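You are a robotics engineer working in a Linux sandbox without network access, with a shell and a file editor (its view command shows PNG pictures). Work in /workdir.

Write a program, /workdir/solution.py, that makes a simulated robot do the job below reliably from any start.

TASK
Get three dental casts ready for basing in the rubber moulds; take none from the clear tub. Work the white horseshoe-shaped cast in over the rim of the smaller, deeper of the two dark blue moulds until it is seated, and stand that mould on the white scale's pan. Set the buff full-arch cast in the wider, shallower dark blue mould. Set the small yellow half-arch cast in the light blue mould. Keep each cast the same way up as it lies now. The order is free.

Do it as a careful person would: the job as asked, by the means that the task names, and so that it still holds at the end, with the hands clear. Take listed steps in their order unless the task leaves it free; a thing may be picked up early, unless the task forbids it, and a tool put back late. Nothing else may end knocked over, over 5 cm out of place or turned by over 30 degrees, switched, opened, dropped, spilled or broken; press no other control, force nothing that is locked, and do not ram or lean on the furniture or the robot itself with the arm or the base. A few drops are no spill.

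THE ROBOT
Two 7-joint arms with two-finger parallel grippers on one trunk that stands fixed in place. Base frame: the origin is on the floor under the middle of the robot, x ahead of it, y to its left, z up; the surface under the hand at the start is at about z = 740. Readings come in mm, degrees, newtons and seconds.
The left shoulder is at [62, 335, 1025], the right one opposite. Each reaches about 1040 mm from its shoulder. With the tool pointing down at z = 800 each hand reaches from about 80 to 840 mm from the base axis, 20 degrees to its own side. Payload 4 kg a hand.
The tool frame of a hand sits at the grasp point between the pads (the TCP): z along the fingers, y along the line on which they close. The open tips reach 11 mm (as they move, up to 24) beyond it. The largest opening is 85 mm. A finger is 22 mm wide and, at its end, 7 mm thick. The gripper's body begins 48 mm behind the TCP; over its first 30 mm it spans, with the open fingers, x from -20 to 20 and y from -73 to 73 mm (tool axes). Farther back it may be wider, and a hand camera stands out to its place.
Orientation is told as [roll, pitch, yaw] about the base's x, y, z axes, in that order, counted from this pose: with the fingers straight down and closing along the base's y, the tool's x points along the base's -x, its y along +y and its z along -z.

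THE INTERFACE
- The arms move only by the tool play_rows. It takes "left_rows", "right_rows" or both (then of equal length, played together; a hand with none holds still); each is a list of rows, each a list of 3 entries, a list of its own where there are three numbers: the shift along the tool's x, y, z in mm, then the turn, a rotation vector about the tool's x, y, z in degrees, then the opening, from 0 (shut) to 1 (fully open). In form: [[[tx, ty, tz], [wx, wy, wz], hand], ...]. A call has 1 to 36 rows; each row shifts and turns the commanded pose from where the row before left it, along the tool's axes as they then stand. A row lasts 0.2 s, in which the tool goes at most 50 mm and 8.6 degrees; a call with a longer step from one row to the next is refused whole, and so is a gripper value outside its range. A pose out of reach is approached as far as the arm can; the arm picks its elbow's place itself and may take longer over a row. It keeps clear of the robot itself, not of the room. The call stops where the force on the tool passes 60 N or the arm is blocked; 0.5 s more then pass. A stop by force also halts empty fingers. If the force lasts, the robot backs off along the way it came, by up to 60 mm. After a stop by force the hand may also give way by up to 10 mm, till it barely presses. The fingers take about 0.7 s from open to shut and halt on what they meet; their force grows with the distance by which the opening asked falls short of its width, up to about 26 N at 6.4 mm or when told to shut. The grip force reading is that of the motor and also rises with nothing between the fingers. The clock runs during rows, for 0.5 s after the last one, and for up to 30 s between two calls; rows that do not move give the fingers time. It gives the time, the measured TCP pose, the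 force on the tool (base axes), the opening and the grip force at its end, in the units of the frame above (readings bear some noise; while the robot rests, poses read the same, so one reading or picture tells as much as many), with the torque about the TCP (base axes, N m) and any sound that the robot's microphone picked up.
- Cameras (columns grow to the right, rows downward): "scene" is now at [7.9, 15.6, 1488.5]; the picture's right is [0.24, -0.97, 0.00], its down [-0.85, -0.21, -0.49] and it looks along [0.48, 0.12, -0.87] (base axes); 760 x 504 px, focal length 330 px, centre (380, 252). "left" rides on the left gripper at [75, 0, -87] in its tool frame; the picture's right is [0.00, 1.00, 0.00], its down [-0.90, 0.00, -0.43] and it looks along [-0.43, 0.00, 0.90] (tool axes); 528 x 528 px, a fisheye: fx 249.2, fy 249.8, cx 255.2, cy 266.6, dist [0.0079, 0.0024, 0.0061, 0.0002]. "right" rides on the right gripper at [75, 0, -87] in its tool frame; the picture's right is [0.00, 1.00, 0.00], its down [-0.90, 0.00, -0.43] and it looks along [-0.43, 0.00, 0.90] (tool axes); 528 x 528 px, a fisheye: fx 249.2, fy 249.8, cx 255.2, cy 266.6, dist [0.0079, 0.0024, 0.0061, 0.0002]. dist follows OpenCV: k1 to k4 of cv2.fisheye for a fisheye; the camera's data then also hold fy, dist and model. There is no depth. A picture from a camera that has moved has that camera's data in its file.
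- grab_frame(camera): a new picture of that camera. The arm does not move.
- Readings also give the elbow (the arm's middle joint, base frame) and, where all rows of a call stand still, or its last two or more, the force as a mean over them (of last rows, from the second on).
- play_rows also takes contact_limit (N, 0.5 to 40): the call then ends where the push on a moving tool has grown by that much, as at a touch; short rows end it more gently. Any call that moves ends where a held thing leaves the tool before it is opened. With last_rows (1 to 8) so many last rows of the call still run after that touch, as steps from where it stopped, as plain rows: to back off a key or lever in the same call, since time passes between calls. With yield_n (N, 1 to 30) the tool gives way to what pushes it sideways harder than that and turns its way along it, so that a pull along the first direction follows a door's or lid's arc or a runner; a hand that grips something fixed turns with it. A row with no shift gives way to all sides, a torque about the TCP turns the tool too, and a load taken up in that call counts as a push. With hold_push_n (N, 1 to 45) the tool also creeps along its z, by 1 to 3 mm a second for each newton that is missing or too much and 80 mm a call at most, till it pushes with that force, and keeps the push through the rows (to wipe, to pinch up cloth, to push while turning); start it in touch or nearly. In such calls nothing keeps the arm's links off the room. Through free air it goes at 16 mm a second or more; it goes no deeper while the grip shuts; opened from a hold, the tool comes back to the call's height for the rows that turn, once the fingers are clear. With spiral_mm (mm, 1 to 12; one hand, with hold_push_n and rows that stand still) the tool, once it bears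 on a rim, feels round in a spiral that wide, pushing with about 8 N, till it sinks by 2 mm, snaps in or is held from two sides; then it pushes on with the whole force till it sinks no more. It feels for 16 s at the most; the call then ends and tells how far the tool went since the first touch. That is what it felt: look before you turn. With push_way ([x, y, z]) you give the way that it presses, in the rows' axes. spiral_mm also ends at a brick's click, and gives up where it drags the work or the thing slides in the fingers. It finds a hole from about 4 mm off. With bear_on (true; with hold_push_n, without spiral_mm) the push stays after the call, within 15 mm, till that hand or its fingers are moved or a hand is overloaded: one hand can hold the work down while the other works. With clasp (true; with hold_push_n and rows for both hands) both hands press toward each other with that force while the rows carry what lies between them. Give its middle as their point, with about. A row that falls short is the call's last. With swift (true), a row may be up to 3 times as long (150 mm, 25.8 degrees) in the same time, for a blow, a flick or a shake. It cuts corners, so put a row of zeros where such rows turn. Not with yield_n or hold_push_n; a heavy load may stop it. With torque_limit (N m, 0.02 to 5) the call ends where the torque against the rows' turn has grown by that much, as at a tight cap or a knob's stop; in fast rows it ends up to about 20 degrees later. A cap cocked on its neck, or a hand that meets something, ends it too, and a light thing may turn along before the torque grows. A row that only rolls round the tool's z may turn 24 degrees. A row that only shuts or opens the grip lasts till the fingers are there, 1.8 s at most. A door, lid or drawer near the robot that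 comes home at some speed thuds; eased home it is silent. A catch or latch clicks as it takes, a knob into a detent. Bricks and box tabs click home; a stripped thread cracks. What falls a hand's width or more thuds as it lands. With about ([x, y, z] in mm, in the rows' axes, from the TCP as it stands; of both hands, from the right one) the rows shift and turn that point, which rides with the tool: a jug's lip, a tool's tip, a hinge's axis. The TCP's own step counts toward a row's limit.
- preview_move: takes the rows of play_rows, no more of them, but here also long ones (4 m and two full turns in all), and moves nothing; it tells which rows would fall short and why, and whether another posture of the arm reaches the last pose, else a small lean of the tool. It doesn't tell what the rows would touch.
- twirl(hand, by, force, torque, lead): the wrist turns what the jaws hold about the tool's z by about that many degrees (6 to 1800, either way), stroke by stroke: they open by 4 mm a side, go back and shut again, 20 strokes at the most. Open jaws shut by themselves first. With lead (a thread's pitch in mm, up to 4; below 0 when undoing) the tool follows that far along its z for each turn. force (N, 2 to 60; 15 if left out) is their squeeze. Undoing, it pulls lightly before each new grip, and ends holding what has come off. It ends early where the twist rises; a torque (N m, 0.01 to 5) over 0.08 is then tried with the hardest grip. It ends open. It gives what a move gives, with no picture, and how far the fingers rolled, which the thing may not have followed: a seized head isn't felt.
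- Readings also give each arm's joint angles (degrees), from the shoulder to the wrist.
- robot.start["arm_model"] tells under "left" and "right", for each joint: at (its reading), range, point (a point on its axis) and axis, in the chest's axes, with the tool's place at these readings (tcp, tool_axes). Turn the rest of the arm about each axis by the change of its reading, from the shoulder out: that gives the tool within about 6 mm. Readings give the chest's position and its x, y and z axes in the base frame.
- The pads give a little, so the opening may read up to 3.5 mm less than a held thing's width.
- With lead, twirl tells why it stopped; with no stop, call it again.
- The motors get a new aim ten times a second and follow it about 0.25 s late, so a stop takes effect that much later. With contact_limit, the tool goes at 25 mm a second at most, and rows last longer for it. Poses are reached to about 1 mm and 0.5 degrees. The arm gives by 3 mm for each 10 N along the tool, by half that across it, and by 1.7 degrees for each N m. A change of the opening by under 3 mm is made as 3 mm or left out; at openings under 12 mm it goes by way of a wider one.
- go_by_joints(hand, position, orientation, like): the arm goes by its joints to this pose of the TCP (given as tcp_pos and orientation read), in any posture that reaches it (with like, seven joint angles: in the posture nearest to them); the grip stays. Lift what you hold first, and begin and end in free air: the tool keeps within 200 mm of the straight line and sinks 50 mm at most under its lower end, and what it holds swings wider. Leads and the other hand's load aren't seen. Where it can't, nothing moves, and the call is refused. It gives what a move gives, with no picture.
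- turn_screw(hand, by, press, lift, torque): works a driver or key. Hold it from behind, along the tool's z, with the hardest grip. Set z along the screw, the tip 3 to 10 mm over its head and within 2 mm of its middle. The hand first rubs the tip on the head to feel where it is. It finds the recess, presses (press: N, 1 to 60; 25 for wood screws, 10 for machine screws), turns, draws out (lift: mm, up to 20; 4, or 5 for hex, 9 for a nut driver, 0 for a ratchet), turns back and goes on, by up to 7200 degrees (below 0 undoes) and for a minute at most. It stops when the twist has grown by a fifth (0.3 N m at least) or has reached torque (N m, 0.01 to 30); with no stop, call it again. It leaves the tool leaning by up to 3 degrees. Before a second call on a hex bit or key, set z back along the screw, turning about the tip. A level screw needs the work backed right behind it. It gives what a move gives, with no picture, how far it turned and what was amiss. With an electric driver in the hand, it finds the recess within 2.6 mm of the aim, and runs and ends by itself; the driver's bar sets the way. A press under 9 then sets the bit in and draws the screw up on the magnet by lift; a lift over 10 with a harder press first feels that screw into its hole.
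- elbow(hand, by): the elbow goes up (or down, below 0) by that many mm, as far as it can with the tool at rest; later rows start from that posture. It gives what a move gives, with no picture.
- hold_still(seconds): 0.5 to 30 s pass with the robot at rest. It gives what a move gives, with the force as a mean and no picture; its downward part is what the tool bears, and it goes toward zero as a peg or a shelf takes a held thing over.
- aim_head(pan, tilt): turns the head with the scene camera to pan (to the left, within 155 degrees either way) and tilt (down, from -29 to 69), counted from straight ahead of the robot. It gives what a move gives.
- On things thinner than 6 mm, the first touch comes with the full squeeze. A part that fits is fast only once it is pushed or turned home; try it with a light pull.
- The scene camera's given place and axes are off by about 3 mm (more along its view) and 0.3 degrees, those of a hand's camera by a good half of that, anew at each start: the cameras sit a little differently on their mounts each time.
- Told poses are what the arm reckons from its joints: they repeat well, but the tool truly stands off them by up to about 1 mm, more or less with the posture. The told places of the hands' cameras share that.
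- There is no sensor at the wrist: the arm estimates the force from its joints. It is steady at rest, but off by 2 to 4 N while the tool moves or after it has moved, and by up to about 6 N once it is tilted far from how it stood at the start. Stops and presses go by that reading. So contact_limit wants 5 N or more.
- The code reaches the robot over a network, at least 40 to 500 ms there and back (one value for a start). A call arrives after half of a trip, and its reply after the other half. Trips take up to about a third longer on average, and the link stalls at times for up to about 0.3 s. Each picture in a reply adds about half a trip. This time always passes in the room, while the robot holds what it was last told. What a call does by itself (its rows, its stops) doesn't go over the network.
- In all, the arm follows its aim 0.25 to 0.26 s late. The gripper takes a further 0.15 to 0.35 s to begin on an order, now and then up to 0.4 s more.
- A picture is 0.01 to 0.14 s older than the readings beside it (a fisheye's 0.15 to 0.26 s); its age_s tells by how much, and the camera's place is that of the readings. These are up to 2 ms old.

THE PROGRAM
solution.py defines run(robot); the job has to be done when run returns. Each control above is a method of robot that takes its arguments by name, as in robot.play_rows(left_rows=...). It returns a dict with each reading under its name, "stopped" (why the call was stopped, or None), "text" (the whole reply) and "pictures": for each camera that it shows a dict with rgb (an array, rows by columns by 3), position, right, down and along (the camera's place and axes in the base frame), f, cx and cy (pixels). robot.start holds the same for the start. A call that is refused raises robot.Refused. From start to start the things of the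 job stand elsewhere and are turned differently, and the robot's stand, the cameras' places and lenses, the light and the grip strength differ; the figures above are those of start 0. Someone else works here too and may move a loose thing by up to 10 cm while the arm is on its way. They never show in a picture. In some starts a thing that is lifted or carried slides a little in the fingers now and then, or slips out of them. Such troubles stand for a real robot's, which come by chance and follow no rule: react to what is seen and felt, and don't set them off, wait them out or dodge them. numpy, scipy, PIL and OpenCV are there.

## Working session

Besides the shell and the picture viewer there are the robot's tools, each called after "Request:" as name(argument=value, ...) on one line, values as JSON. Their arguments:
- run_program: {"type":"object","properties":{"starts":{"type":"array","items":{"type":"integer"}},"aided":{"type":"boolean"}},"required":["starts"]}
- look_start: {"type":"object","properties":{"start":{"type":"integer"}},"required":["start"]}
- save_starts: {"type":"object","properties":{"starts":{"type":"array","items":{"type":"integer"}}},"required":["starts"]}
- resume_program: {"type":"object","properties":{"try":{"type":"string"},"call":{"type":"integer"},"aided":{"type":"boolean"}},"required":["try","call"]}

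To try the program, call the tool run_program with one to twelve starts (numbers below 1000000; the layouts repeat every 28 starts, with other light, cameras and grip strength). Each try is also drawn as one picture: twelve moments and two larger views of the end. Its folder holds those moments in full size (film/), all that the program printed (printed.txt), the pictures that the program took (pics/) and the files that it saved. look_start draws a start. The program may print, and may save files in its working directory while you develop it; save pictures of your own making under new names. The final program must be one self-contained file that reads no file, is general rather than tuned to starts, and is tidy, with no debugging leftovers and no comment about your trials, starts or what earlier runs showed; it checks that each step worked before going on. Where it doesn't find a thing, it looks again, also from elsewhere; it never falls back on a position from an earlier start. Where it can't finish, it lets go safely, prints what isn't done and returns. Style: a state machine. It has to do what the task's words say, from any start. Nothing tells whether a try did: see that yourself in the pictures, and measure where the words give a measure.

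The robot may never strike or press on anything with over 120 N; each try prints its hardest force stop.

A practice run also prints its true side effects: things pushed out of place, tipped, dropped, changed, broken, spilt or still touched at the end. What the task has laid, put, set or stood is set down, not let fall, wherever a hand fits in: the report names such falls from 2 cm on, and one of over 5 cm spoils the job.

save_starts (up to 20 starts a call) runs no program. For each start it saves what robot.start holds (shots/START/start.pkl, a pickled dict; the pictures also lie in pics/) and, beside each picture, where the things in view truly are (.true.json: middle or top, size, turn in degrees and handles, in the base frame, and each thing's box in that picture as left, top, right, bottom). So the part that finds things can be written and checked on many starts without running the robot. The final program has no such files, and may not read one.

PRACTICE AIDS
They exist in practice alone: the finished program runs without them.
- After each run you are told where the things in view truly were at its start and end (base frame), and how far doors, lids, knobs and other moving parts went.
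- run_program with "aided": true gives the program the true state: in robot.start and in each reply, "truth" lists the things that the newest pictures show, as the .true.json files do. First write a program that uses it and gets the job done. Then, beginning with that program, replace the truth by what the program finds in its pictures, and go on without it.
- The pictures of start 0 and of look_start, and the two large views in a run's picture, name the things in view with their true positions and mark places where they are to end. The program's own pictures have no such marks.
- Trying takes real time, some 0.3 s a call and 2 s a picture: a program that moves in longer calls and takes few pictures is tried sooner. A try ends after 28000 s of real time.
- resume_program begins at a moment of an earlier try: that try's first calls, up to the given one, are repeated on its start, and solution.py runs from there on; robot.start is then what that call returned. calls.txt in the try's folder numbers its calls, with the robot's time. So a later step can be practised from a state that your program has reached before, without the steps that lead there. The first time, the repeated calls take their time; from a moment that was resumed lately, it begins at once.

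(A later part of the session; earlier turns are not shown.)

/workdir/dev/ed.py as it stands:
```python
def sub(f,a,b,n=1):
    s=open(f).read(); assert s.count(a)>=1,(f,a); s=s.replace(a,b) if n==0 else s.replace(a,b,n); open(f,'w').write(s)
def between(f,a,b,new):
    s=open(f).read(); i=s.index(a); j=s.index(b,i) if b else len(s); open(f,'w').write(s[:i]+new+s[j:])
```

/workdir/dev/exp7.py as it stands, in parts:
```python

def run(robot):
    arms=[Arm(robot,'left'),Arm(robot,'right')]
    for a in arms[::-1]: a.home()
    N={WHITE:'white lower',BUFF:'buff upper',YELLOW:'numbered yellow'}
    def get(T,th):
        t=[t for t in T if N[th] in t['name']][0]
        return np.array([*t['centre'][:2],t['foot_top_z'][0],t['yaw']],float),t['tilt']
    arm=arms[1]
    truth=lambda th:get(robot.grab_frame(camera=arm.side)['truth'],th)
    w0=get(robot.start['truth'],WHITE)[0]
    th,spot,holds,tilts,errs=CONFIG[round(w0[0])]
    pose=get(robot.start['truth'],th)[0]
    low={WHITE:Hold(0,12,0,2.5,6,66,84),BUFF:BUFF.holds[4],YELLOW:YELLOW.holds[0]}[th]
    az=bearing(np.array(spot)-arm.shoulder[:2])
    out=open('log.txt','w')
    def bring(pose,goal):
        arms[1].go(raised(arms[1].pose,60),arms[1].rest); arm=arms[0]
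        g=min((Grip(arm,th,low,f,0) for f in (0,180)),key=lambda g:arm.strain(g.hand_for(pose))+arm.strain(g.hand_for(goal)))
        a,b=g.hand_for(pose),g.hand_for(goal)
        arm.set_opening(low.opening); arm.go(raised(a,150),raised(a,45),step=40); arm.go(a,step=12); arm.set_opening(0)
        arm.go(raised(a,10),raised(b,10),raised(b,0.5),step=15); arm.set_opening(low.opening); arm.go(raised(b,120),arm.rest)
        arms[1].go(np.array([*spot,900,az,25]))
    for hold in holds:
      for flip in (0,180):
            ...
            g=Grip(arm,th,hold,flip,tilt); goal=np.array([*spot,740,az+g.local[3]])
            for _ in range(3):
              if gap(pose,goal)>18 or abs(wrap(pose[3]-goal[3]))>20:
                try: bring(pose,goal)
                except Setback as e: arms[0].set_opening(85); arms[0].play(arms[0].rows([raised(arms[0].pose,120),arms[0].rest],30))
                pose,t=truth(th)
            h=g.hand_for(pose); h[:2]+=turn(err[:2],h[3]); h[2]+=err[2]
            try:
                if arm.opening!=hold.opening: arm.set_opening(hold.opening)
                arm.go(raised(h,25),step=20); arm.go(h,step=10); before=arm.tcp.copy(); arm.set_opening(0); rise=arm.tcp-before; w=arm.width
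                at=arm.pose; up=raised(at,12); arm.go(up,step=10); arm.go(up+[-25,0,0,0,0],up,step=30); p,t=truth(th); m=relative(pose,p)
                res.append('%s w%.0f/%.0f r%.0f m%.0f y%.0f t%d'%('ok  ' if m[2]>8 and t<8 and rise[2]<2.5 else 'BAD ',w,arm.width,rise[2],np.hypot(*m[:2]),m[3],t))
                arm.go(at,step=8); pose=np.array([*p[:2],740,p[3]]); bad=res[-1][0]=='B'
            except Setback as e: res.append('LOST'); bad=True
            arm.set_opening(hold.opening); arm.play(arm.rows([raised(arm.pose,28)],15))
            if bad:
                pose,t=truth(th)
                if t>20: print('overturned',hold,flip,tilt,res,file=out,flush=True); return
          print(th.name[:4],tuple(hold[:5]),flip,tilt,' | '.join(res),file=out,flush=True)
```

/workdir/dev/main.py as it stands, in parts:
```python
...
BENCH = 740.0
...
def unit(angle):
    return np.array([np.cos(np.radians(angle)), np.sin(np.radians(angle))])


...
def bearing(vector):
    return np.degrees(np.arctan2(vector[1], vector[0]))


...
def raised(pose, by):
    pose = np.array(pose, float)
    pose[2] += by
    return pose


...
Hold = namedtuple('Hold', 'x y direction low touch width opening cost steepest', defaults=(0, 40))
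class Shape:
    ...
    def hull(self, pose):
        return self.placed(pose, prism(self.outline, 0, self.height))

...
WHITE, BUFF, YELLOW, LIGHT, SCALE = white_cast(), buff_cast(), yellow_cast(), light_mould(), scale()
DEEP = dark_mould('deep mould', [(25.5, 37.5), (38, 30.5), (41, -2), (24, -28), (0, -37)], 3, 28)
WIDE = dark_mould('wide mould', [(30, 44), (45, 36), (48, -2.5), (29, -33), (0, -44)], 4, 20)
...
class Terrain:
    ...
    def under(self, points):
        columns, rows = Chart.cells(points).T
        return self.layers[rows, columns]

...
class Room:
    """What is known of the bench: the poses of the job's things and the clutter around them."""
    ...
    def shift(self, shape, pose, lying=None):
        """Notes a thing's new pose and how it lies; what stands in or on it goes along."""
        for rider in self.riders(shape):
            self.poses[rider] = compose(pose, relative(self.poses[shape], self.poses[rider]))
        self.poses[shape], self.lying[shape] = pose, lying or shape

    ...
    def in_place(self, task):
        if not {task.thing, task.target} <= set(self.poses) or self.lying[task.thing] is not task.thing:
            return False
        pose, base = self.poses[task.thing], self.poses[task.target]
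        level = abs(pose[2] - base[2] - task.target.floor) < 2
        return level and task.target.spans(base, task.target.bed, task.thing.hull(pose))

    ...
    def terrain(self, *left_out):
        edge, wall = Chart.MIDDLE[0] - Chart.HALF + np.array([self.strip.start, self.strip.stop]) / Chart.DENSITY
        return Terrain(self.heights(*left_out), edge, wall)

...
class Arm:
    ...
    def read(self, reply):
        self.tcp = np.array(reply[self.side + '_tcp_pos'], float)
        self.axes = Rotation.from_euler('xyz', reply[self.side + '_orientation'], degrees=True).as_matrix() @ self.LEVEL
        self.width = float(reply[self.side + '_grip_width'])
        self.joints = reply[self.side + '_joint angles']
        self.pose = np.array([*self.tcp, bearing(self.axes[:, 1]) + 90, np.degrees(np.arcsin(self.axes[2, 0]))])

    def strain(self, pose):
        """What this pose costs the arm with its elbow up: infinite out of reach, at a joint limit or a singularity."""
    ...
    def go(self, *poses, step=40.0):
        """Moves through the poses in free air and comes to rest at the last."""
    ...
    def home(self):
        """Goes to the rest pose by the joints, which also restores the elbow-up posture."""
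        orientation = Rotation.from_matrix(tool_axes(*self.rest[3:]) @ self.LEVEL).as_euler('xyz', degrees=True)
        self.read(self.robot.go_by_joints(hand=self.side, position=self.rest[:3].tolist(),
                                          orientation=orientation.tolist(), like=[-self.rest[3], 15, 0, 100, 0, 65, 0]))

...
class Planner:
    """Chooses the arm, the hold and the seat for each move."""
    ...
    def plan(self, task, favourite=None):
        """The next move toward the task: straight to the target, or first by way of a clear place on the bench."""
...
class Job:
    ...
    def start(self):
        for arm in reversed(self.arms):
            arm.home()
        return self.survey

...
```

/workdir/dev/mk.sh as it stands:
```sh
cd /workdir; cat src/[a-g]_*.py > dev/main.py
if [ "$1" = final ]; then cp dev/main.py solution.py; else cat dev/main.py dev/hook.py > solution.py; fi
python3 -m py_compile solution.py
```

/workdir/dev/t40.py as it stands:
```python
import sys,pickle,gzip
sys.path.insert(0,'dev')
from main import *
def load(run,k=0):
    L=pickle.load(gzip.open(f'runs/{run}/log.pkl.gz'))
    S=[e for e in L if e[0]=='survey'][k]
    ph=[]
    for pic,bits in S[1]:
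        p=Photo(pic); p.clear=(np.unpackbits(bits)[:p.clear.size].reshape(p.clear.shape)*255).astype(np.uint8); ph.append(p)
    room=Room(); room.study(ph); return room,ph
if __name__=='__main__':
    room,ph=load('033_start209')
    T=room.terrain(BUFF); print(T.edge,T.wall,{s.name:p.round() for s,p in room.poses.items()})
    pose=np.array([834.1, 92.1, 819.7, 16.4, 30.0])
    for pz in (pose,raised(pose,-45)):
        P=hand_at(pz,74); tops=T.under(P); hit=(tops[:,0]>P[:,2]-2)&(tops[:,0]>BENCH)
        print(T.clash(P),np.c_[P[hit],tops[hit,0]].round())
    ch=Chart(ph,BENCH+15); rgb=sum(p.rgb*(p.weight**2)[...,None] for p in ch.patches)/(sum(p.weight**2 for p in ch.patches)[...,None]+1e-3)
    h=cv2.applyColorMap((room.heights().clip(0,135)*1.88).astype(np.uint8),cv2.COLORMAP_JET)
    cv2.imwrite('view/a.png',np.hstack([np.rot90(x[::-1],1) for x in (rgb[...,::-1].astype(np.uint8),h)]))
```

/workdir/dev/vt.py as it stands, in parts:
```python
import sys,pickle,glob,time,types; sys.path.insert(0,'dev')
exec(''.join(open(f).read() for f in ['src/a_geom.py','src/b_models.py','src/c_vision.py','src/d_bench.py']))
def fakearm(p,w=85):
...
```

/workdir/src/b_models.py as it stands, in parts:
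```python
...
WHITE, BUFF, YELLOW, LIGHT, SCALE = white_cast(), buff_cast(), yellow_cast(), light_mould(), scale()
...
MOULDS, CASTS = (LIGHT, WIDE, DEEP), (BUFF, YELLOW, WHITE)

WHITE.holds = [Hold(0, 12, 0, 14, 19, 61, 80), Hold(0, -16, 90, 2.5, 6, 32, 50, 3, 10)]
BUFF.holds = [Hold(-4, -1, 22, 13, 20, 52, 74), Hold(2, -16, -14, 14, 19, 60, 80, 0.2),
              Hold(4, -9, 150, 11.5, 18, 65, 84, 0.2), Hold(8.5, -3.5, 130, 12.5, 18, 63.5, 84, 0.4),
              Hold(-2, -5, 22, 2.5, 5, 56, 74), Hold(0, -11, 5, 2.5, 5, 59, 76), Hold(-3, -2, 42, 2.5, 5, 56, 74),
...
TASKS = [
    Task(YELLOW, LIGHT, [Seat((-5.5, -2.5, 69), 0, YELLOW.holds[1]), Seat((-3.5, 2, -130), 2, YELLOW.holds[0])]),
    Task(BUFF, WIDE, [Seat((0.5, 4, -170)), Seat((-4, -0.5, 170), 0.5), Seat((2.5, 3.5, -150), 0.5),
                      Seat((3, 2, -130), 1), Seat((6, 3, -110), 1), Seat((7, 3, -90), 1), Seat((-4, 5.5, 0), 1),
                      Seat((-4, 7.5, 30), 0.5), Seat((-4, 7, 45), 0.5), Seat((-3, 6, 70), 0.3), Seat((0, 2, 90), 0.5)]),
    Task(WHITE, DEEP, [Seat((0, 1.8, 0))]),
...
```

Request:
run_program(starts=[287,298,294], aided=true)

```text
start 287: the program ran to its end; ended at 539 s after 332 calls; force stops 0; side effects: none; picture: runs/044_start287/film.png
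truly, at the start (base frame, mm): white lower cast middle [428.0, 223.0, 752.0], turned 145.0 degrees; medium base former middle [539.0, 154.0, 754.0], turned -86.0 degrees; kitchen scale pan top [608.0, -200.0, 758.0], turned -90.0 degrees; buff upper cast middle [643.0, 318.0, 754.0], turned 156.0 degrees; large base former middle [665.0, 29.0, 750.0], turned 152.0 degrees; numbered yellow part cast middle [381.0, 115.0, 751.0], turned -115.0 degrees; small base former middle [479.0, 8.0, 756.0], turned -25.0 degrees; hollow printed model middle [456.0, 393.0, 754.0], turned -90.0 degrees; white cast scrap middle [592.0, 456.0, 767.0], turned -66.0 degrees; yellow cast scrap middle [645.0, 424.0, 778.0], turned -130.0 degrees; yellow cast scrap middle [628.0, 445.0, 774.0], turned -121.0 degrees; blue impression tray middle [651.0, 471.0, 782.0], turned 139.0 degrees; printed arch model middle [488.0, 512.0, 751.0], turned -90.0 degrees; yellow upper cast middle [635.0, 433.0, 757.0], turned 33.0 degrees; kitchen scale tare button middle [504.0, -255.0, 759.0], slid to -0.0 (shut 0.0, open 2.0); yellow cast scrap middle [641.0, 494.0, 784.0], turned -157.0 degrees
truly, at the end (base frame, mm): white lower cast middle [428.0, 223.0, 752.0], turned 145.0 degrees; medium base former middle [539.0, 154.0, 754.0], turned -86.0 degrees; kitchen scale pan top [608.0, -200.0, 758.0], turned -90.0 degrees; buff upper cast middle [607.0, 273.0, 754.0], turned 132.0 degrees; large base former middle [665.0, 29.0, 750.0], turned 152.0 degrees; numbered yellow part cast middle [381.0, 115.0, 751.0], turned -115.0 degrees; small base former middle [479.0, 8.0, 756.0], turned -25.0 degrees; yellow cast scrap middle [645.0, 424.0, 778.0], turned -130.0 degrees; yellow upper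 cast middle [635.0, 433.0, 757.0], turned 33.0 degrees; yellow cast scrap middle [628.0, 445.0, 774.0], turned -121.0 degrees; white cast scrap middle [592.0, 456.0, 767.0], turned -66.0 degrees; blue impression tray middle [651.0, 471.0, 782.0], turned 139.0 degrees; buff cast scrap middle [624.0, 467.0, 765.0], turned -144.0 degrees; clear tub middle [654.0, 465.0, 774.0], turned -148.0 degrees; hollow printed model middle [456.0, 393.0, 754.0], turned -90.0 degrees; yellow cast scrap middle [702.0, 454.0, 754.0], turned -147.0 degrees
truly, parts that move: kitchen scale tare button slides from 0 (shut) to 2 (open) mm: -0 at the start, -0 to -0 on the way, -0 at the end; collet ring turns from 0 (shut) to 60 (open) degrees: 0 at the start, 0 to 0 on the way, 0 at the end

start 298: the program ran to its end; ended at 561 s after 335 calls; force stops 0; side effects: none; picture: runs/044_start298/film.png
truly, at the start (base frame, mm): white lower cast middle [461.0, 345.0, 752.0], turned 138.0 degrees; medium base former middle [519.0, 200.0, 754.0], turned 87.0 degrees; kitchen scale pan top [558.0, -150.0, 758.0], turned -90.0 degrees; buff upper cast middle [602.0, 357.0, 754.0], turned 6.0 degrees; large base former middle [800.0, -76.0, 750.0], turned 146.0 degrees; numbered yellow part cast middle [416.0, 205.0, 751.0], turned 176.0 degrees; small base former middle [409.0, 59.0, 756.0], turned -91.0 degrees; kitchen scale middle [540.0, -150.0, 749.0], turned -90.0 degrees; yellow cast scrap middle [595.0, 474.0, 778.0], turned -130.0 degrees; blue impression tray middle [601.0, 522.0, 782.0], turned 139.0 degrees; yellow cast scrap middle [577.0, 496.0, 774.0], turned -121.0 degrees; white cast scrap middle [542.0, 506.0, 767.0], turned -66.0 degrees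; yellow cast scrap middle [591.0, 545.0, 784.0], turned -157.0 degrees; kitchen scale tare button middle [454.0, -205.0, 759.0], slid to -0.0 (shut 0.0, open 2.0); buff cast scrap middle [573.0, 517.0, 765.0], turned -144.0 degrees; yellow cast scrap middle [572.0, 544.0, 772.0], turned -146.0 degrees
truly, at the end (base frame, mm): white lower cast middle [461.0, 345.0, 752.0], turned 138.0 degrees; medium base former middle [519.0, 200.0, 754.0], turned 87.0 degrees; kitchen scale pan top [558.0, -150.0, 758.0], turned -90.0 degrees; buff upper cast middle [572.0, 306.0, 754.0], turned 16.0 degrees; large base former middle [800.0, -76.0, 750.0], turned 146.0 degrees; numbered yellow part cast middle [416.0, 205.0, 751.0], turned 176.0 degrees; small base former middle [409.0, 59.0, 756.0], turned -91.0 degrees; yellow cast scrap middle [595.0, 474.0, 778.0], turned -130.0 degrees; yellow upper cast middle [585.0, 483.0, 757.0], turned 33.0 degrees; yellow cast scrap middle [577.0, 496.0, 774.0], turned -121.0 degrees; white cast scrap middle [542.0, 506.0, 767.0], turned -66.0 degrees; blue impression tray middle [601.0, 522.0, 782.0], turned 139.0 degrees; clear tub middle [603.0, 516.0, 774.0], turned -147.0 degrees; buff cast scrap middle [573.0, 517.0, 765.0], turned -144.0 degrees; yellow cast scrap middle [652.0, 504.0, 754.0], turned -147.0 degrees; yellow cast scrap middle [633.0, 515.0, 757.0], turned -144.0 degrees
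truly, parts that move: kitchen scale tare button slides from 0 (shut) to 2 (open) mm: -0 at the start, -0 to -0 on the way, -0 at the end

start 294: the program ran to its end; ended at 576 s after 320 calls; force stops 0; side effects: none; picture: runs/044_start294/film.png
truly, at the start (base frame, mm): white lower cast middle [683.0, 204.0, 752.0], turned 47.0 degrees; medium base former middle [508.0, 250.0, 754.0], turned -16.0 degrees; kitchen scale pan top [658.0, -200.0, 758.0], turned -90.0 degrees; buff upper cast middle [833.0, 216.0, 754.0], turned -140.0 degrees; large base former middle [643.0, 26.0, 750.0], turned -135.0 degrees; numbered yellow part cast middle [529.0, 151.0, 751.0], turned -48.0 degrees; small base former middle [485.0, -4.0, 756.0], turned -66.0 degrees; kitchen scale tare button middle [554.0, -255.0, 759.0], slid to -0.0 (shut 0.0, open 2.0); hollow printed model middle [506.0, 393.0, 754.0], turned -90.0 degrees; kitchen scale middle [640.0, -200.0, 749.0], turned -90.0 degrees; white cast scrap middle [642.0, 456.0, 767.0], turned -66.0 degrees; yellow cast scrap middle [695.0, 424.0, 778.0], turned -130.0 degrees; yellow cast scrap middle [678.0, 445.0, 774.0], turned -121.0 degrees; blue impression tray middle [701.0, 471.0, 782.0], turned 139.0 degrees; printed arch model middle [538.0, 512.0, 751.0], turned -90.0 degrees; buff cast scrap middle [674.0, 467.0, 765.0], turned -144.0 degrees
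truly, at the end (base frame, mm): white lower cast middle [651.0, 246.0, 752.0], turned 127.0 degrees; medium base former middle [508.0, 250.0, 754.0], turned -16.0 degrees; kitchen scale pan top [658.0, -200.0, 758.0], turned -90.0 degrees; buff upper cast middle [833.0, 216.0, 754.0], turned -140.0 degrees; large base former middle [643.0, 26.0, 750.0], turned -135.0 degrees; numbered yellow part cast middle [529.0, 151.0, 751.0], turned -48.0 degrees; small base former middle [485.0, -4.0, 756.0], turned -66.0 degrees; yellow cast scrap middle [695.0, 424.0, 778.0], turned -130.0 degrees; yellow upper cast middle [685.0, 433.0, 757.0], turned 33.0 degrees; hollow printed model middle [506.0, 393.0, 754.0], turned -90.0 degrees; yellow cast scrap middle [678.0, 445.0, 774.0], turned -121.0 degrees; white cast scrap middle [642.0, 456.0, 767.0], turned -66.0 degrees; blue impression tray middle [701.0, 471.0, 782.0], turned 139.0 degrees; buff cast scrap middle [674.0, 467.0, 765.0], turned -144.0 degrees; clear tub middle [704.0, 465.0, 774.0], turned -148.0 degrees; pumice jar lid middle [840.0, 90.0, 811.0], turned -90.0 degrees
truly, parts that move: kitchen scale tare button slides from 0 (shut) to 2 (open) mm: -0 at the start, -0 to -0 on the way, -0 at the end; collet ring turns from 0 (shut) to 60 (open) degrees: 0 at the start, 0 to 0 on the way, 0 at the end
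```

```bash
cd /workdir && cat runs/044*/log.txt
```

```text
buff (-4, -1, 22, 13, 20) 0 18 ok   w51/51 r-0 m1 y-1 t0 | ok   w51/51 r0 m1 y0 t0
buff (-4, -1, 22, 13, 20) 0 25 ok   w51/51 r-0 m1 y-1 t1 | ok   w51/51 r0 m1 y0 t0
buff (-4, -1, 22, 13, 20) 0 30 ok   w51/51 r0 m1 y0 t1 | ok   w51/51 r-0 m1 y-1 t0
buff (-4, -1, 22, 13, 20) 0 35 ok   w52/52 r1 m1 y0 t0 | ok   w52/52 r0 m1 y0 t0
buff (-4, -1, 22, 13, 20) 180 18 ok   w50/50 r0 m1 y-1 t0 | ok   w50/50 r0 m3 y-1 t0
buff (-4, -1, 22, 13, 20) 180 25 ok   w49/49 r1 m2 y0 t0 | ok   w50/50 r0 m2 y1 t0
buff (-4, -1, 22, 13, 20) 180 30 ok   w48/48 r1 m3 y1 t0 | ok   w50/50 r0 m2 y1 t1
buff (-4, -1, 22, 13, 20) 180 35 ok   w48/48 r2 m4 y3 t0 | ok   w51/50 r0 m2 y0 t0
buff (2, -16, -14, 14, 19) 0 18 ok   w59/59 r0 m1 y0 t0 | ok   w60/60 r0 m0 y0 t0
buff (2, -16, -14, 14, 19) 0 25 ok   w59/59 r0 m1 y-1 t0 | ok   w60/60 r1 m2 y2 t0
buff (2, -16, -14, 14, 19) 0 30 ok   w59/59 r0 m1 y0 t0 | ok   w60/60 r0 m1 y0 t0
buff (2, -16, -14, 14, 19) 0 35 ok   w59/59 r0 m1 y0 t0 | ok   w60/60 r1 m2 y0 t0
buff (2, -16, -14, 14, 19) 180 18 ok   w60/60 r1 m1 y-2 t1 | ok   w60/60 r1 m1 y-2 t0
buff (2, -16, -14, 14, 19) 180 25 ok   w60/60 r1 m1 y-4 t2 | ok   w60/60 r1 m1 y-2 t0
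buff (2, -16, -14, 14, 19) 180 30 ok   w60/60 r1 m1 y-2 t2 | ok   w60/60 r1 m2 y-3 t0
buff (2, -16, -14, 14, 19) 180 35 ok   w60/60 r-0 m2 y-2 t0 | ok   w60/60 r0 m2 y-3 t0
whit (0, 15, 0, 13.5, 14.5) 0 18 LOST | LOST
whit (0, 15, 0, 13.5, 14.5) 0 25 ok   w62/62 r1 m1 y0 t0 | ok   w62/62 r-0 m1 y0 t1
whit (0, 15, 0, 13.5, 14.5) 0 30 ok   w62/62 r-0 m0 y0 t1 | ok   w62/62 r-0 m1 y0 t0
whit (0, 15, 0, 13.5, 14.5) 0 35 LOST | ok   w62/62 r-0 m0 y0 t0
whit (0, 15, 0, 13.5, 14.5) 180 18 ok   w61/61 r1 m1 y0 t1 | ok   w61/61 r1 m0 y-1 t0
whit (0, 15, 0, 13.5, 14.5) 180 25 ok   w61/61 r1 m1 y0 t0 | ok   w62/62 r0 m0 y0 t0
whit (0, 15, 0, 13.5, 14.5) 180 30 LOST | ok   w61/61 r1 m1 y0 t0
whit (0, 15, 0, 13.5, 14.5) 180 35 ok   w62/62 r1 m1 y0 t0 | ok   w62/62 r0 m0 y0 t0
whit (0, 15, 0, 12, 13) 0 18 ok   w61/61 r-0 m0 y0 t0 | BAD  w0/0 r5 m21 y1 t0
whit (0, 15, 0, 12, 13) 0 25 LOST | BAD  w62/60 r0 m0 y1 t3
whit (0, 15, 0, 12, 13) 0 30 ok   w62/62 r1 m1 y0 t1 | ok   w62/62 r1 m0 y-1 t0
whit (0, 15, 0, 12, 13) 0 35 ok   w62/62 r1 m1 y0 t1 | ok   w62/62 r0 m0 y1 t1
whit (0, 15, 0, 12, 13) 180 18 ok   w62/62 r0 m1 y1 t0 | ok   w62/62 r-0 m0 y1 t0
whit (0, 15, 0, 12, 13) 180 25 ok   w61/61 r1 m2 y-1 t0 | ok   w62/62 r0 m0 y0 t1
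whit (0, 15, 0, 12, 13) 180 30 ok   w62/62 r0 m2 y1 t1 | ok   w63/63 r0 m0 y-1 t0
whit (0, 15, 0, 12, 13) 180 35 ok   w62/62 r1 m2 y0 t0 | ok   w62/62 r0 m1 y0 t0
buff (4, -9, 150, 11.5, 18) 0 18 ok   w64/64 r0 m1 y0 t0 | ok   w64/64 r0 m1 y0 t1
buff (4, -9, 150, 11.5, 18) 0 25 ok   w64/64 r1 m1 y1 t0 | ok   w65/65 r0 m1 y0 t0
buff (4, -9, 150, 11.5, 18) 0 30 ok   w65/65 r0 m0 y0 t0 | ok   w65/65 r-0 m1 y0 t1
buff (4, -9, 150, 11.5, 18) 0 35 ok   w65/65 r1 m0 y0 t0 | ok   w66/66 r0 m1 y0 t0
buff (4, -9, 150, 11.5, 18) 180 18 ok   w64/64 r1 m0 y0 t0 | ok   w64/64 r0 m1 y-1 t1
buff (4, -9, 150, 11.5, 18) 180 25 ok   w63/63 r1 m1 y-1 t0 | ok   w64/64 r1 m1 y0 t1
buff (4, -9, 150, 11.5, 18) 180 30 ok   w63/63 r2 m1 y-1 t1 | BAD  w63/63 r3 m2 y-1 t2
buff (4, -9, 150, 11.5, 18) 180 35 BAD  w62/61 r3 m3 y-3 t4 | BAD  w62/61 r4 m4 y-4 t5
buff (8.5, -3.5, 130, 12.5, 18) 0 18 BAD  w61/61 r4 m2 y2 t2 | ok   w63/62 r-0 m2 y1 t1
buff (8.5, -3.5, 130, 12.5, 18) 0 25 ok   w62/62 r0 m3 y1 t1 | ok   w62/62 r2 m1 y1 t2
buff (8.5, -3.5, 130, 12.5, 18) 0 30 ok   w62/62 r2 m2 y1 t1 | ok   w63/63 r2 m2 y1 t2
buff (8.5, -3.5, 130, 12.5, 18) 0 35 ok   w63/62 r1 m1 y1 t1 | ok   w64/64 r-0 m1 y0 t0
buff (8.5, -3.5, 130, 12.5, 18) 180 18 ok   w63/63 r0 m1 y1 t0 | ok   w64/64 r0 m0 y0 t0
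buff (8.5, -3.5, 130, 12.5, 18) 180 25 ok   w64/64 r0 m1 y1 t0 | ok   w64/64 r0 m1 y0 t0
buff (8.5, -3.5, 130, 12.5, 18) 180 30 ok   w64/64 r1 m1 y1 t0 | ok   w64/64 r-0 m0 y1 t1
buff (8.5, -3.5, 130, 12.5, 18) 180 35 ok   w64/64 r0 m1 y0 t0 | ok   w64/64 r0 m0 y1 t0
```

```bash
cd /workdir && python3 - <<'E'
exec(open('dev/ed.py').read())
f='dev/exp7.py'
sub(f,"def run(robot):\n    arms=[Arm(robot,'left'),Arm(robot,'right')]\n    for a in arms[::-1]: a.home()\n",
"""out=open('log.txt','w'); LAST={}
def run(robot):
    arms=[Arm(robot,'left'),Arm(robot,'right')]
    for a in arms[::-1]: a.home()
    x=[t for t in robot.start['truth'] if 'white lower' in t['name']][0]['centre'][0]
    for c in CONFIG[round(x)]:
        test(robot,arms,*c); a=arms[c[0]]; a.go(raised(a.pose,90),a.rest)
def test(robot,arms,k,th,spot,holds,tilts,errs):
""")
sub(f,"    arm=arms[1]\n","    arm=arms[k]\n")
sub(f,"    w0=get(robot.start['truth'],WHITE)[0]\n    th,spot,holds,tilts,errs=CONFIG[round(w0[0])]\n    pose=get(robot.start['truth'],th)[0]\n","    pose=LAST.get(th,get(robot.start['truth'],th)[0])\n")
sub(f,"    out=open('log.txt','w')\n","")
sub(f,"        arms[1].go(raised(arms[1].pose,60),arms[1].rest); arm=arms[0]\n","        k and arms[1].go(raised(arms[1].pose,60),arms[1].rest); arm=arms[0]\n")
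sub(f,"arm.go(raised(b,120),arm.rest)\n        arms[1].go(np.array([*spot,900,az,25]))\n","arm.go(raised(b,120))\n        if k: arm.go(arm.rest); arms[1].go(np.array([*spot,900,az,25]))\n")
sub(f,"res.append('LOST')","res.append('LOST w%.0f r%.0f %s'%(w,rise[2],str(e)[14:75]))")
sub(f,"            try:\n                if arm.opening","            w,rise=-1,[0,0,0]\n            try:\n                if arm.opening")
sub(f,"          print(th.name[:4]","          LAST[th]=pose\n          print(th.name[:4]")
E
cat src/[a-g]_*.py dev/exp7.py > solution.py; cat >> solution.py <<'E'
E2=((-2,0,1),(2,0,1)); E4=((-3,0,1.5),(3,0,1.5),(-3,0,-1.5),(3,0,-1.5))
BASE=Hold(0,13,0,2.5,5,65,84)
CONFIG={428:[(0,WHITE,(450,260),WHITE.holds[:1],(0,10),E4),(1,WHITE,(520,270),[Hold(0,15,0,13.5,14.5,61,80)],(18,25),E2)],
        461:[(1,WHITE,(490,310),[BASE],(18,25),E2),(0,WHITE,(490,320),[Hold(0,13,0,13.3,18,61,80)],(10,),E4),(0,WHITE,(490,320),[BASE],(0,),E2),(1,YELLOW,(650,190),YELLOW.holds,(18,30),E2)]}
E
python3 - <<'E'
import sys,pickle,glob; sys.path.insert(0,'dev')
from main import *
class R: start=pickle.load(open(sorted(glob.glob('shots/*/start.pkl'))[0],'rb'))
for side,s in (('left',(450,260)),('right',(520,270)),('right',(490,310)),('left',(490,320)),('right',(650,190))):
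    a=Arm(R,side)
    print([float(round(a.strain(np.array([*s,775,bearing(np.array(s)-a.shoulder[:2]),t])),1)) for t in (0,10,18,25,30,35)])
E
```

```text
[0.4, inf, inf, inf, inf, inf]
[inf, 1.4, 1.0, 1.0, 3.8, inf]
[inf, 8.5, 5.4, 5.4, 7.2, 13.1]
[0.0, 6.3, inf, inf, inf, inf]
[inf, inf, 0.0, 0.0, 0.8, 5.8]
```

Request:
run_program(starts=[287,298], aided=true)

```text
start 287: the program crashed; ended at 186 s after 125 calls; force stops 0; side effects: none; picture: runs/045_start287/film.png
truly, at the start (base frame, mm): white lower cast middle [428.0, 223.0, 752.0], turned 145.0 degrees; medium base former middle [539.0, 154.0, 754.0], turned -86.0 degrees; kitchen scale pan top [608.0, -200.0, 758.0], turned -90.0 degrees; buff upper cast middle [643.0, 318.0, 754.0], turned 156.0 degrees; large base former middle [665.0, 29.0, 750.0], turned 152.0 degrees; numbered yellow part cast middle [381.0, 115.0, 751.0], turned -115.0 degrees; small base former middle [479.0, 8.0, 756.0], turned -25.0 degrees; hollow printed model middle [456.0, 393.0, 754.0], turned -90.0 degrees; white cast scrap middle [592.0, 456.0, 767.0], turned -66.0 degrees; yellow cast scrap middle [645.0, 424.0, 778.0], turned -130.0 degrees; yellow cast scrap middle [628.0, 445.0, 774.0], turned -121.0 degrees; blue impression tray middle [651.0, 471.0, 782.0], turned 139.0 degrees; printed arch model middle [488.0, 512.0, 751.0], turned -90.0 degrees; yellow upper cast middle [635.0, 433.0, 757.0], turned 33.0 degrees; kitchen scale tare button middle [504.0, -255.0, 759.0], slid to -0.0 (shut 0.0, open 2.0); yellow cast scrap middle [641.0, 494.0, 784.0], turned -157.0 degrees
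truly, at the end (base frame, mm): white lower cast middle [451.0, 260.0, 752.0], turned 81.0 degrees; medium base former middle [539.0, 154.0, 754.0], turned -86.0 degrees; kitchen scale pan top [608.0, -200.0, 758.0], turned -90.0 degrees; buff upper cast middle [643.0, 318.0, 754.0], turned 156.0 degrees; large base former middle [665.0, 29.0, 750.0], turned 152.0 degrees; numbered yellow part cast middle [381.0, 115.0, 751.0], turned -115.0 degrees; small base former middle [479.0, 8.0, 756.0], turned -25.0 degrees; hollow printed model middle [456.0, 393.0, 754.0], turned -90.0 degrees; white cast scrap middle [592.0, 456.0, 767.0], turned -66.0 degrees; printed arch model middle [488.0, 512.0, 751.0], turned -90.0 degrees; yellow cast scrap middle [645.0, 424.0, 778.0], turned -130.0 degrees; kitchen scale tare button middle [504.0, -255.0, 759.0], slid to -0.0 (shut 0.0, open 2.0); yellow cast scrap middle [628.0, 445.0, 774.0], turned -121.0 degrees; yellow upper cast middle [635.0, 433.0, 757.0], turned 33.0 degrees; blue impression tray middle [651.0, 471.0, 782.0], turned 139.0 degrees; buff cast scrap middle [624.0, 467.0, 765.0], turned -144.0 degrees
truly, parts that move: kitchen scale tare button slides from 0 (shut) to 2 (open) mm: -0 at the start, -0 to -0 on the way, -0 at the end; collet ring turns from 0 (shut) to 60 (open) degrees: 0 at the start, 0 to 0 on the way, 0 at the end
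Traceback (most recent call last):
  File "solution.py", line 1583, in run
    test(robot,arms,*c); a=arms[c[0]]; a.go(raised(a.pose,90),a.rest)
                                       ~~~~^^^^^^^^^^^^^^^^^^^^^^^^^^
  File "solution.py", line 989, in go
    raise Setback(f'the {self.side} arm fell short of its goal')
<run_path>.Setback: the left arm fell short of its goal

start 298: the program crashed; ended at 305 s after 169 calls; force stops 0; side effects: none; picture: runs/045_start298/film.png
truly, at the start (base frame, mm): white lower cast middle [461.0, 345.0, 752.0], turned 138.0 degrees; medium base former middle [519.0, 200.0, 754.0], turned 87.0 degrees; kitchen scale pan top [558.0, -150.0, 758.0], turned -90.0 degrees; buff upper cast middle [602.0, 357.0, 754.0], turned 6.0 degrees; large base former middle [800.0, -76.0, 750.0], turned 146.0 degrees; numbered yellow part cast middle [416.0, 205.0, 751.0], turned 176.0 degrees; small base former middle [409.0, 59.0, 756.0], turned -91.0 degrees; kitchen scale middle [540.0, -150.0, 749.0], turned -90.0 degrees; yellow cast scrap middle [595.0, 474.0, 778.0], turned -130.0 degrees; blue impression tray middle [601.0, 522.0, 782.0], turned 139.0 degrees; yellow cast scrap middle [577.0, 496.0, 774.0], turned -121.0 degrees; white cast scrap middle [542.0, 506.0, 767.0], turned -66.0 degrees; yellow cast scrap middle [591.0, 545.0, 784.0], turned -157.0 degrees; kitchen scale tare button middle [454.0, -205.0, 759.0], slid to -0.0 (shut 0.0, open 2.0); buff cast scrap middle [573.0, 517.0, 765.0], turned -144.0 degrees; yellow cast scrap middle [572.0, 544.0, 772.0], turned -146.0 degrees
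truly, at the end (base frame, mm): white lower cast middle [488.0, 321.0, 752.0], turned 88.0 degrees; medium base former middle [519.0, 200.0, 754.0], turned 87.0 degrees; kitchen scale pan top [558.0, -150.0, 758.0], turned -90.0 degrees; buff upper cast middle [602.0, 357.0, 754.0], turned 6.0 degrees; large base former middle [800.0, -76.0, 750.0], turned 146.0 degrees; numbered yellow part cast middle [416.0, 205.0, 751.0], turned 176.0 degrees; small base former middle [409.0, 59.0, 756.0], turned -91.0 degrees; hollow printed model middle [406.0, 443.0, 754.0], turned -90.0 degrees; yellow cast scrap middle [595.0, 474.0, 778.0], turned -130.0 degrees; white cast scrap middle [542.0, 506.0, 767.0], turned -66.0 degrees; yellow cast scrap middle [577.0, 496.0, 774.0], turned -121.0 degrees; yellow upper cast middle [585.0, 483.0, 757.0], turned 33.0 degrees; blue impression tray middle [601.0, 522.0, 782.0], turned 139.0 degrees; buff cast scrap middle [573.0, 517.0, 765.0], turned -144.0 degrees; clear tub middle [603.0, 516.0, 774.0], turned -147.0 degrees; yellow cast scrap middle [572.0, 544.0, 772.0], turned -146.0 degrees
truly, parts that move: kitchen scale tare button slides from 0 (shut) to 2 (open) mm: -0 at the start, -0 to -0 on the way, -0 at the end
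Traceback (most recent call last):
  File "solution.py", line 1583, in run
    test(robot,arms,*c); a=arms[c[0]]; a.go(raised(a.pose,90),a.rest)
                                       ~~~~^^^^^^^^^^^^^^^^^^^^^^^^^^
  File "solution.py", line 989, in go
    raise Setback(f'the {self.side} arm fell short of its goal')
<run_path>.Setback: the left arm fell short of its goal
```

```bash
cd /workdir && cat runs/045*/log.txt
```

```text
whit (0, 12, 0, 14, 19) 0 0 ok   w60/60 r0 m0 y1 t0 | ok   w60/60 r0 m1 y0 t0 | ok   w62/62 r0 m1 y1 t1 | ok   w62/62 r1 m1 y0 t0
whit (0, 12, 0, 14, 19) 0 10 ok   w60/60 r0 m1 y1 t0 | ok   w60/60 r0 m1 y1 t0 | ok   w61/61 r0 m2 y1 t0 | ok   w62/62 r0 m1 y0 t0
whit (0, 12, 0, 14, 19) 180 0 LOST w-1 r0 ell short of its goal | LOST w-1 r0 ell short of its goal | LOST w-1 r0 ell short of its goal | LOST w-1 r0 ell short of its goal
whit (0, 12, 0, 14, 19) 180 10 LOST w-1 r0 ell short of its goal | LOST w-1 r0 ell short of its goal | LOST w-1 r0 ell short of its goal | LOST w-1 r0 ell short of its goal
whit (0, 13, 0, 2.5, 5) 0 18 ok   w66/66 r-0 m1 y0 t0 | ok   w65/65 r0 m1 y-1 t0
whit (0, 13, 0, 2.5, 5) 0 25 ok   w65/65 r0 m1 y-1 t0 | ok   w66/66 r1 m1 y1 t0
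whit (0, 13, 0, 2.5, 5) 180 18 ok   w65/65 r1 m0 y0 t0 | ok   w65/65 r1 m2 y0 t0
whit (0, 13, 0, 2.5, 5) 180 25 ok   w66/66 r0 m1 y0 t0 | ok   w65/65 r1 m0 y0 t0
whit (0, 13, 0, 13.3, 18) 0 10 ok   w60/60 r0 m1 y0 t0 | ok   w60/60 r1 m1 y0 t0 | ok   w61/61 r1 m0 y1 t0 | ok   w62/62 r1 m1 y0 t0
whit (0, 13, 0, 13.3, 18) 180 10 LOST w-1 r0 ell short of its goal | LOST w-1 r0 ell short of its goal | LOST w-1 r0 ell short of its goal | LOST w-1 r0 ell short of its goal
```

```bash
cd /workdir && python3 - <<'E'
exec(open('dev/ed.py').read())
f='src/b_models.py'
sub(f,"WHITE.holds = [Hold(0, 12, 0, 14, 19, 61, 80), Hold(0, -16, 90, 2.5, 6, 32, 50, 3, 10)]\n",
"""WHITE.holds = [Hold(0, 12, 0, 14, 19, 61, 80, 0, 10), Hold(0, 15, 0, 13.5, 14.5, 61, 80, 10),
               Hold(0, 13, 0, 2.5, 5, 65.5, 84), Hold(0, -16, 90, 2.5, 6, 32, 50, 3, 10)]
""")
sub(f,"Hold(4, -9, 150, 11.5, 18, 65, 84, 0.2), Hold(8.5, -3.5, 130, 12.5, 18, 63.5, 84, 0.4),","Hold(4, -9, 150, 11.5, 18, 65, 84, 0.4, 25), Hold(8.5, -3.5, 130, 12.5, 18, 63.5, 84, 1),")
E
sh dev/mk.sh; cat > dev/t42.py <<'E'
import sys,glob,time; sys.path.insert(0,'dev')
from t40 import *
import os
class R: start=pickle.load(open(sorted(glob.glob('shots/*/start.pkl'))[0],'rb'))
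arms=[Arm(R,'left'),Arm(R,'right')]
ALL=(SCALE,*MOULDS,*CASTS)
def rooms():
    if not os.path.exists('dev/rooms.pkl'):
        D={}
        for f in sorted(glob.glob('runs/0[123]*/log.pkl.gz'),reverse=True):
            run=f.split('/')[1]; lay=int(run.split('start')[1])%28
            if lay in D: continue
            try: room,_=load(run)
            except Exception: continue
            if len(room.poses)==7 and not any(room.in_place(t) for t in TASKS) and not any(l.roll for l in room.lying.values()):
                D[lay]=(run,[room.poses[s] for s in ALL],room.tub,room.clutter,room.strip,room.plain)
        pickle.dump(D,open('dev/rooms.pkl','wb'))
    for lay,(run,poses,*rest) in sorted(pickle.load(open('dev/rooms.pkl','rb')).items()):
        room=Room(); room.poses=dict(zip(ALL,poses)); room.tub,room.clutter,room.strip,room.plain=rest
        yield lay,run,room
def tell(m): return 'NONE' if not m else '%s %s t%d %d/%g c%.1f>%s'%(m.grip.thing.name[:4],m.grip.arm.side[0],m.grip.tilt,m.grip.hold.direction,m.grip.hold.low,m.cost,m.target.name[:4] if m.target else '-')
if __name__=='__main__':
  for lay,run,room in rooms():
    P=Planner(room,arms); out=[]
    for task in TASKS[1:3]:
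        for _ in range(3):
            m=P.plan(task); out.append(tell(m))
            if not m: break
            room.shift(m.grip.thing,m.seat)
            if m.target: break
    print(lay,run,' | '.join(out))
E
timeout 570 python3 dev/t42.py
```

```text
0 028_start0 buff l t10 -14/14 c2.6>wide | whit l t0 0/14 c2.6>deep
2 035_start226 buff l t18 -14/14 c1.7>wide | whit l t0 0/14 c1.9>deep
3 019_start3 buff l t35 -14/14 c5.1>wide | deep l t10 90/10 c8.4>- | whit l t0 0/14 c1.6>deep
4 035_start228 buff l t10 -14/14 c1.1>wide | whit l t0 0/14 c3.9>deep
5 035_start229 buff l t30 130/12.5 c4.7>wide | whit l t0 0/14 c1.4>deep
6 035_start230 buff l t18 -14/14 c2.0>wide | whit l t0 0/14 c2.5>deep
7 033_start203 buff l t0 22/13 c0.2>wide | whit l t0 0/14 c2.3>deep
8 033_start204 buff l t25 -14/14 c3.6>wide | whit l t0 0/14 c1.4>deep
9 033_start205 buff l t25 22/13 c2.4>wide | whit l t0 0/14 c3.4>deep
10 033_start206 buff l t30 -14/14 c4.8>wide | whit l t0 0/14 c1.4>deep
11 033_start207 buff l t25 -14/14 c2.6>wide | whit l t0 0/14 c1.7>deep
12 035_start236 buff l t18 22/13 c1.6>wide | whit l t0 0/14 c2.1>deep
13 033_start209 buff l t30 22/13 c53.7>wide | whit l t0 0/14 c1.4>deep
14 033_start210 buff l t18 22/13 c1.9>wide | whit l t0 0/14 c1.4>deep
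15 033_start211 buff l t25 22/13 c34.0>wide | whit l t0 90/2.5 c10.9>- | whit r t0 0/14 c1.9>deep
16 035_start240 buff l t0 130/12.5 c1.6>wide | whit l t0 0/14 c3.2>deep
17 034_start213 buff l t25 -14/14 c3.8>wide | whit l t0 0/14 c1.4>deep
18 034_start214 buff l t30 -14/14 c3.9>wide | whit l t0 0/14 c1.9>deep
19 035_start243 buff l t18 42/2.5 c9.4>- | buff r t18 22/13 c2.1>wide | whit l t0 0/14 c4.9>deep
20 035_start244 buff r t10 22/13 c3.3>wide | whit l t10 0/14 c4.4>deep
21 035_start245 buff l t18 22/13 c1.9>wide | whit l t0 0/14 c2.6>deep
22 035_start246 buff l t25 -14/14 c3.5>wide | whit l t0 0/14 c3.2>deep
23 034_start219 buff r t35 -14/14 c8.5>wide | whit l t0 0/14 c1.4>deep
24 035_start248 buff l t18 150/11.5 c2.5>wide | deep l t10 90/10 c8.7>- | whit r t0 0/14 c1.9>deep
25 034_start221 buff l t30 -14/14 c3.4>wide | whit l t0 0/14 c1.4>deep
26 034_start222 buff l t25 150/11.5 c12.2>- | buff r t30 22/13 c3.7>wide | whit l t0 0/14 c1.4>deep
27 035_start251 buff l t18 150/11.5 c2.6>wide | whit l t0 0/14 c5.9>deep
```

```bash
cd /workdir && cat > dev/t43.py <<'E'
import sys; sys.path.insert(0,'dev')
from t42 import *
rng=np.random.default_rng(int(sys.argv[1])); n=0; C=Counter()
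for lay,run,room in rooms():
    base=dict(room.poses)
    for moved,tasks in ((WHITE,TASKS[2:]),(DEEP,TASKS[2:]),(BUFF,TASKS[1:2]),(WIDE,TASKS[1:2])):
      for rep in range(3):
        room.poses=dict(base); T=room.terrain(moved)
        for _ in range(100):
            p=base[moved]+[*(rng.uniform(40,100)*unit(rng.uniform(0,360))),0,rng.uniform(-180,180)]
            if (T.under(moved.hull(p))[:,1]<=BENCH).all() and p[0]>T.edge+35: break
        else: continue
        room.poses[moved]=p; P=Planner(room,arms); out=[]; worst=0
        for task in tasks:
            for _ in range(4):
                m=P.plan(task); out.append(tell(m)); worst=max(worst,m.cost if m else 999)
                if not m: break
                if m.grip.hold is WHITE.holds[1]: worst=max(worst,30)
                room.shift(m.grip.thing,m.seat)
                if m.target: break
            else: worst=998
        n+=1
        if worst>=30: print(lay,moved.name,p.round(),' | '.join(out),flush=True)
print(n)
E
(timeout 560 python3 dev/t43.py 1 > /tmp/a.txt &  timeout 560 python3 dev/t43.py 2 > /tmp/b.txt; wait); cat /tmp/a.txt /tmp/b.txt
```

```text
13 buff cast [826. 150. 740. -17.] buff l t35 130/12.5 c41.4>wide
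13 buff cast [ 831.  155.  740. -152.] buff l t30 60/2.5 c65.8>wide
13 wide mould [ 790.  -67.  740. -158.] buff l t30 22/13 c53.9>wide
13 wide mould [797. -68. 740. -38.] buff l t30 22/13 c54.4>wide
13 wide mould [776. -72. 740. 140.] buff l t30 22/13 c53.7>wide
14 buff cast [878. 192. 740.  30.] buff l t30 42/2.5 c55.8>wide
14 buff cast [ 905.  183.  740. -304.] buff l t30 42/2.5 c59.7>wide
15 buff cast [817. 117. 740.  21.] buff l t18 42/2.5 c54.2>wide
15 wide mould [613.  20. 740.  39.] buff l t25 22/13 c33.8>wide
15 wide mould [555.  98. 740.  -6.] buff l t25 22/13 c34.6>wide
15 wide mould [571.  87. 740.  77.] buff l t25 22/13 c34.0>wide
21 buff cast [877. 181. 740.  27.] buff l t35 60/2.5 c91.5>wide
324
3 deep mould [833. 240. 740.  63.] whit l t0 0/14 c19.4>- | whit l t18 0/13.5 c13.2>deep | deep l t18 0/10 c13.3>scal
8 buff cast [825. 385. 740. -32.] buff l t25 130/12.5 c67.9>wide
13 buff cast [824. 142. 740. -60.] buff l t25 -14/14 c36.2>wide
13 buff cast [ 828.  137.  740. -228.] buff l t35 -14/14 c32.5>wide
13 buff cast [ 832.  136.  740. -149.] buff l t25 42/2.5 c57.8>wide
13 wide mould [ 720.  -23.  740. -139.] buff l t30 22/13 c53.9>wide
13 wide mould [ 797. -109.  740.  -52.] buff l t30 22/13 c55.3>wide
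13 wide mould [ 721.  -46.  740. -138.] buff l t30 22/13 c53.9>wide
14 buff cast [910. 159. 740. -43.] buff l t30 130/12.5 c82.4>wide
15 buff cast [823. 123. 740. 249.] buff l t25 22/13 c34.5>wide
15 wide mould [468. 131. 740. 199.] buff l t25 22/13 c34.7>wide
15 wide mould [470.   6. 740. 237.] buff l t25 22/13 c33.9>wide
15 wide mould [537. 114. 740.  29.] buff l t25 22/13 c33.8>wide
324
```

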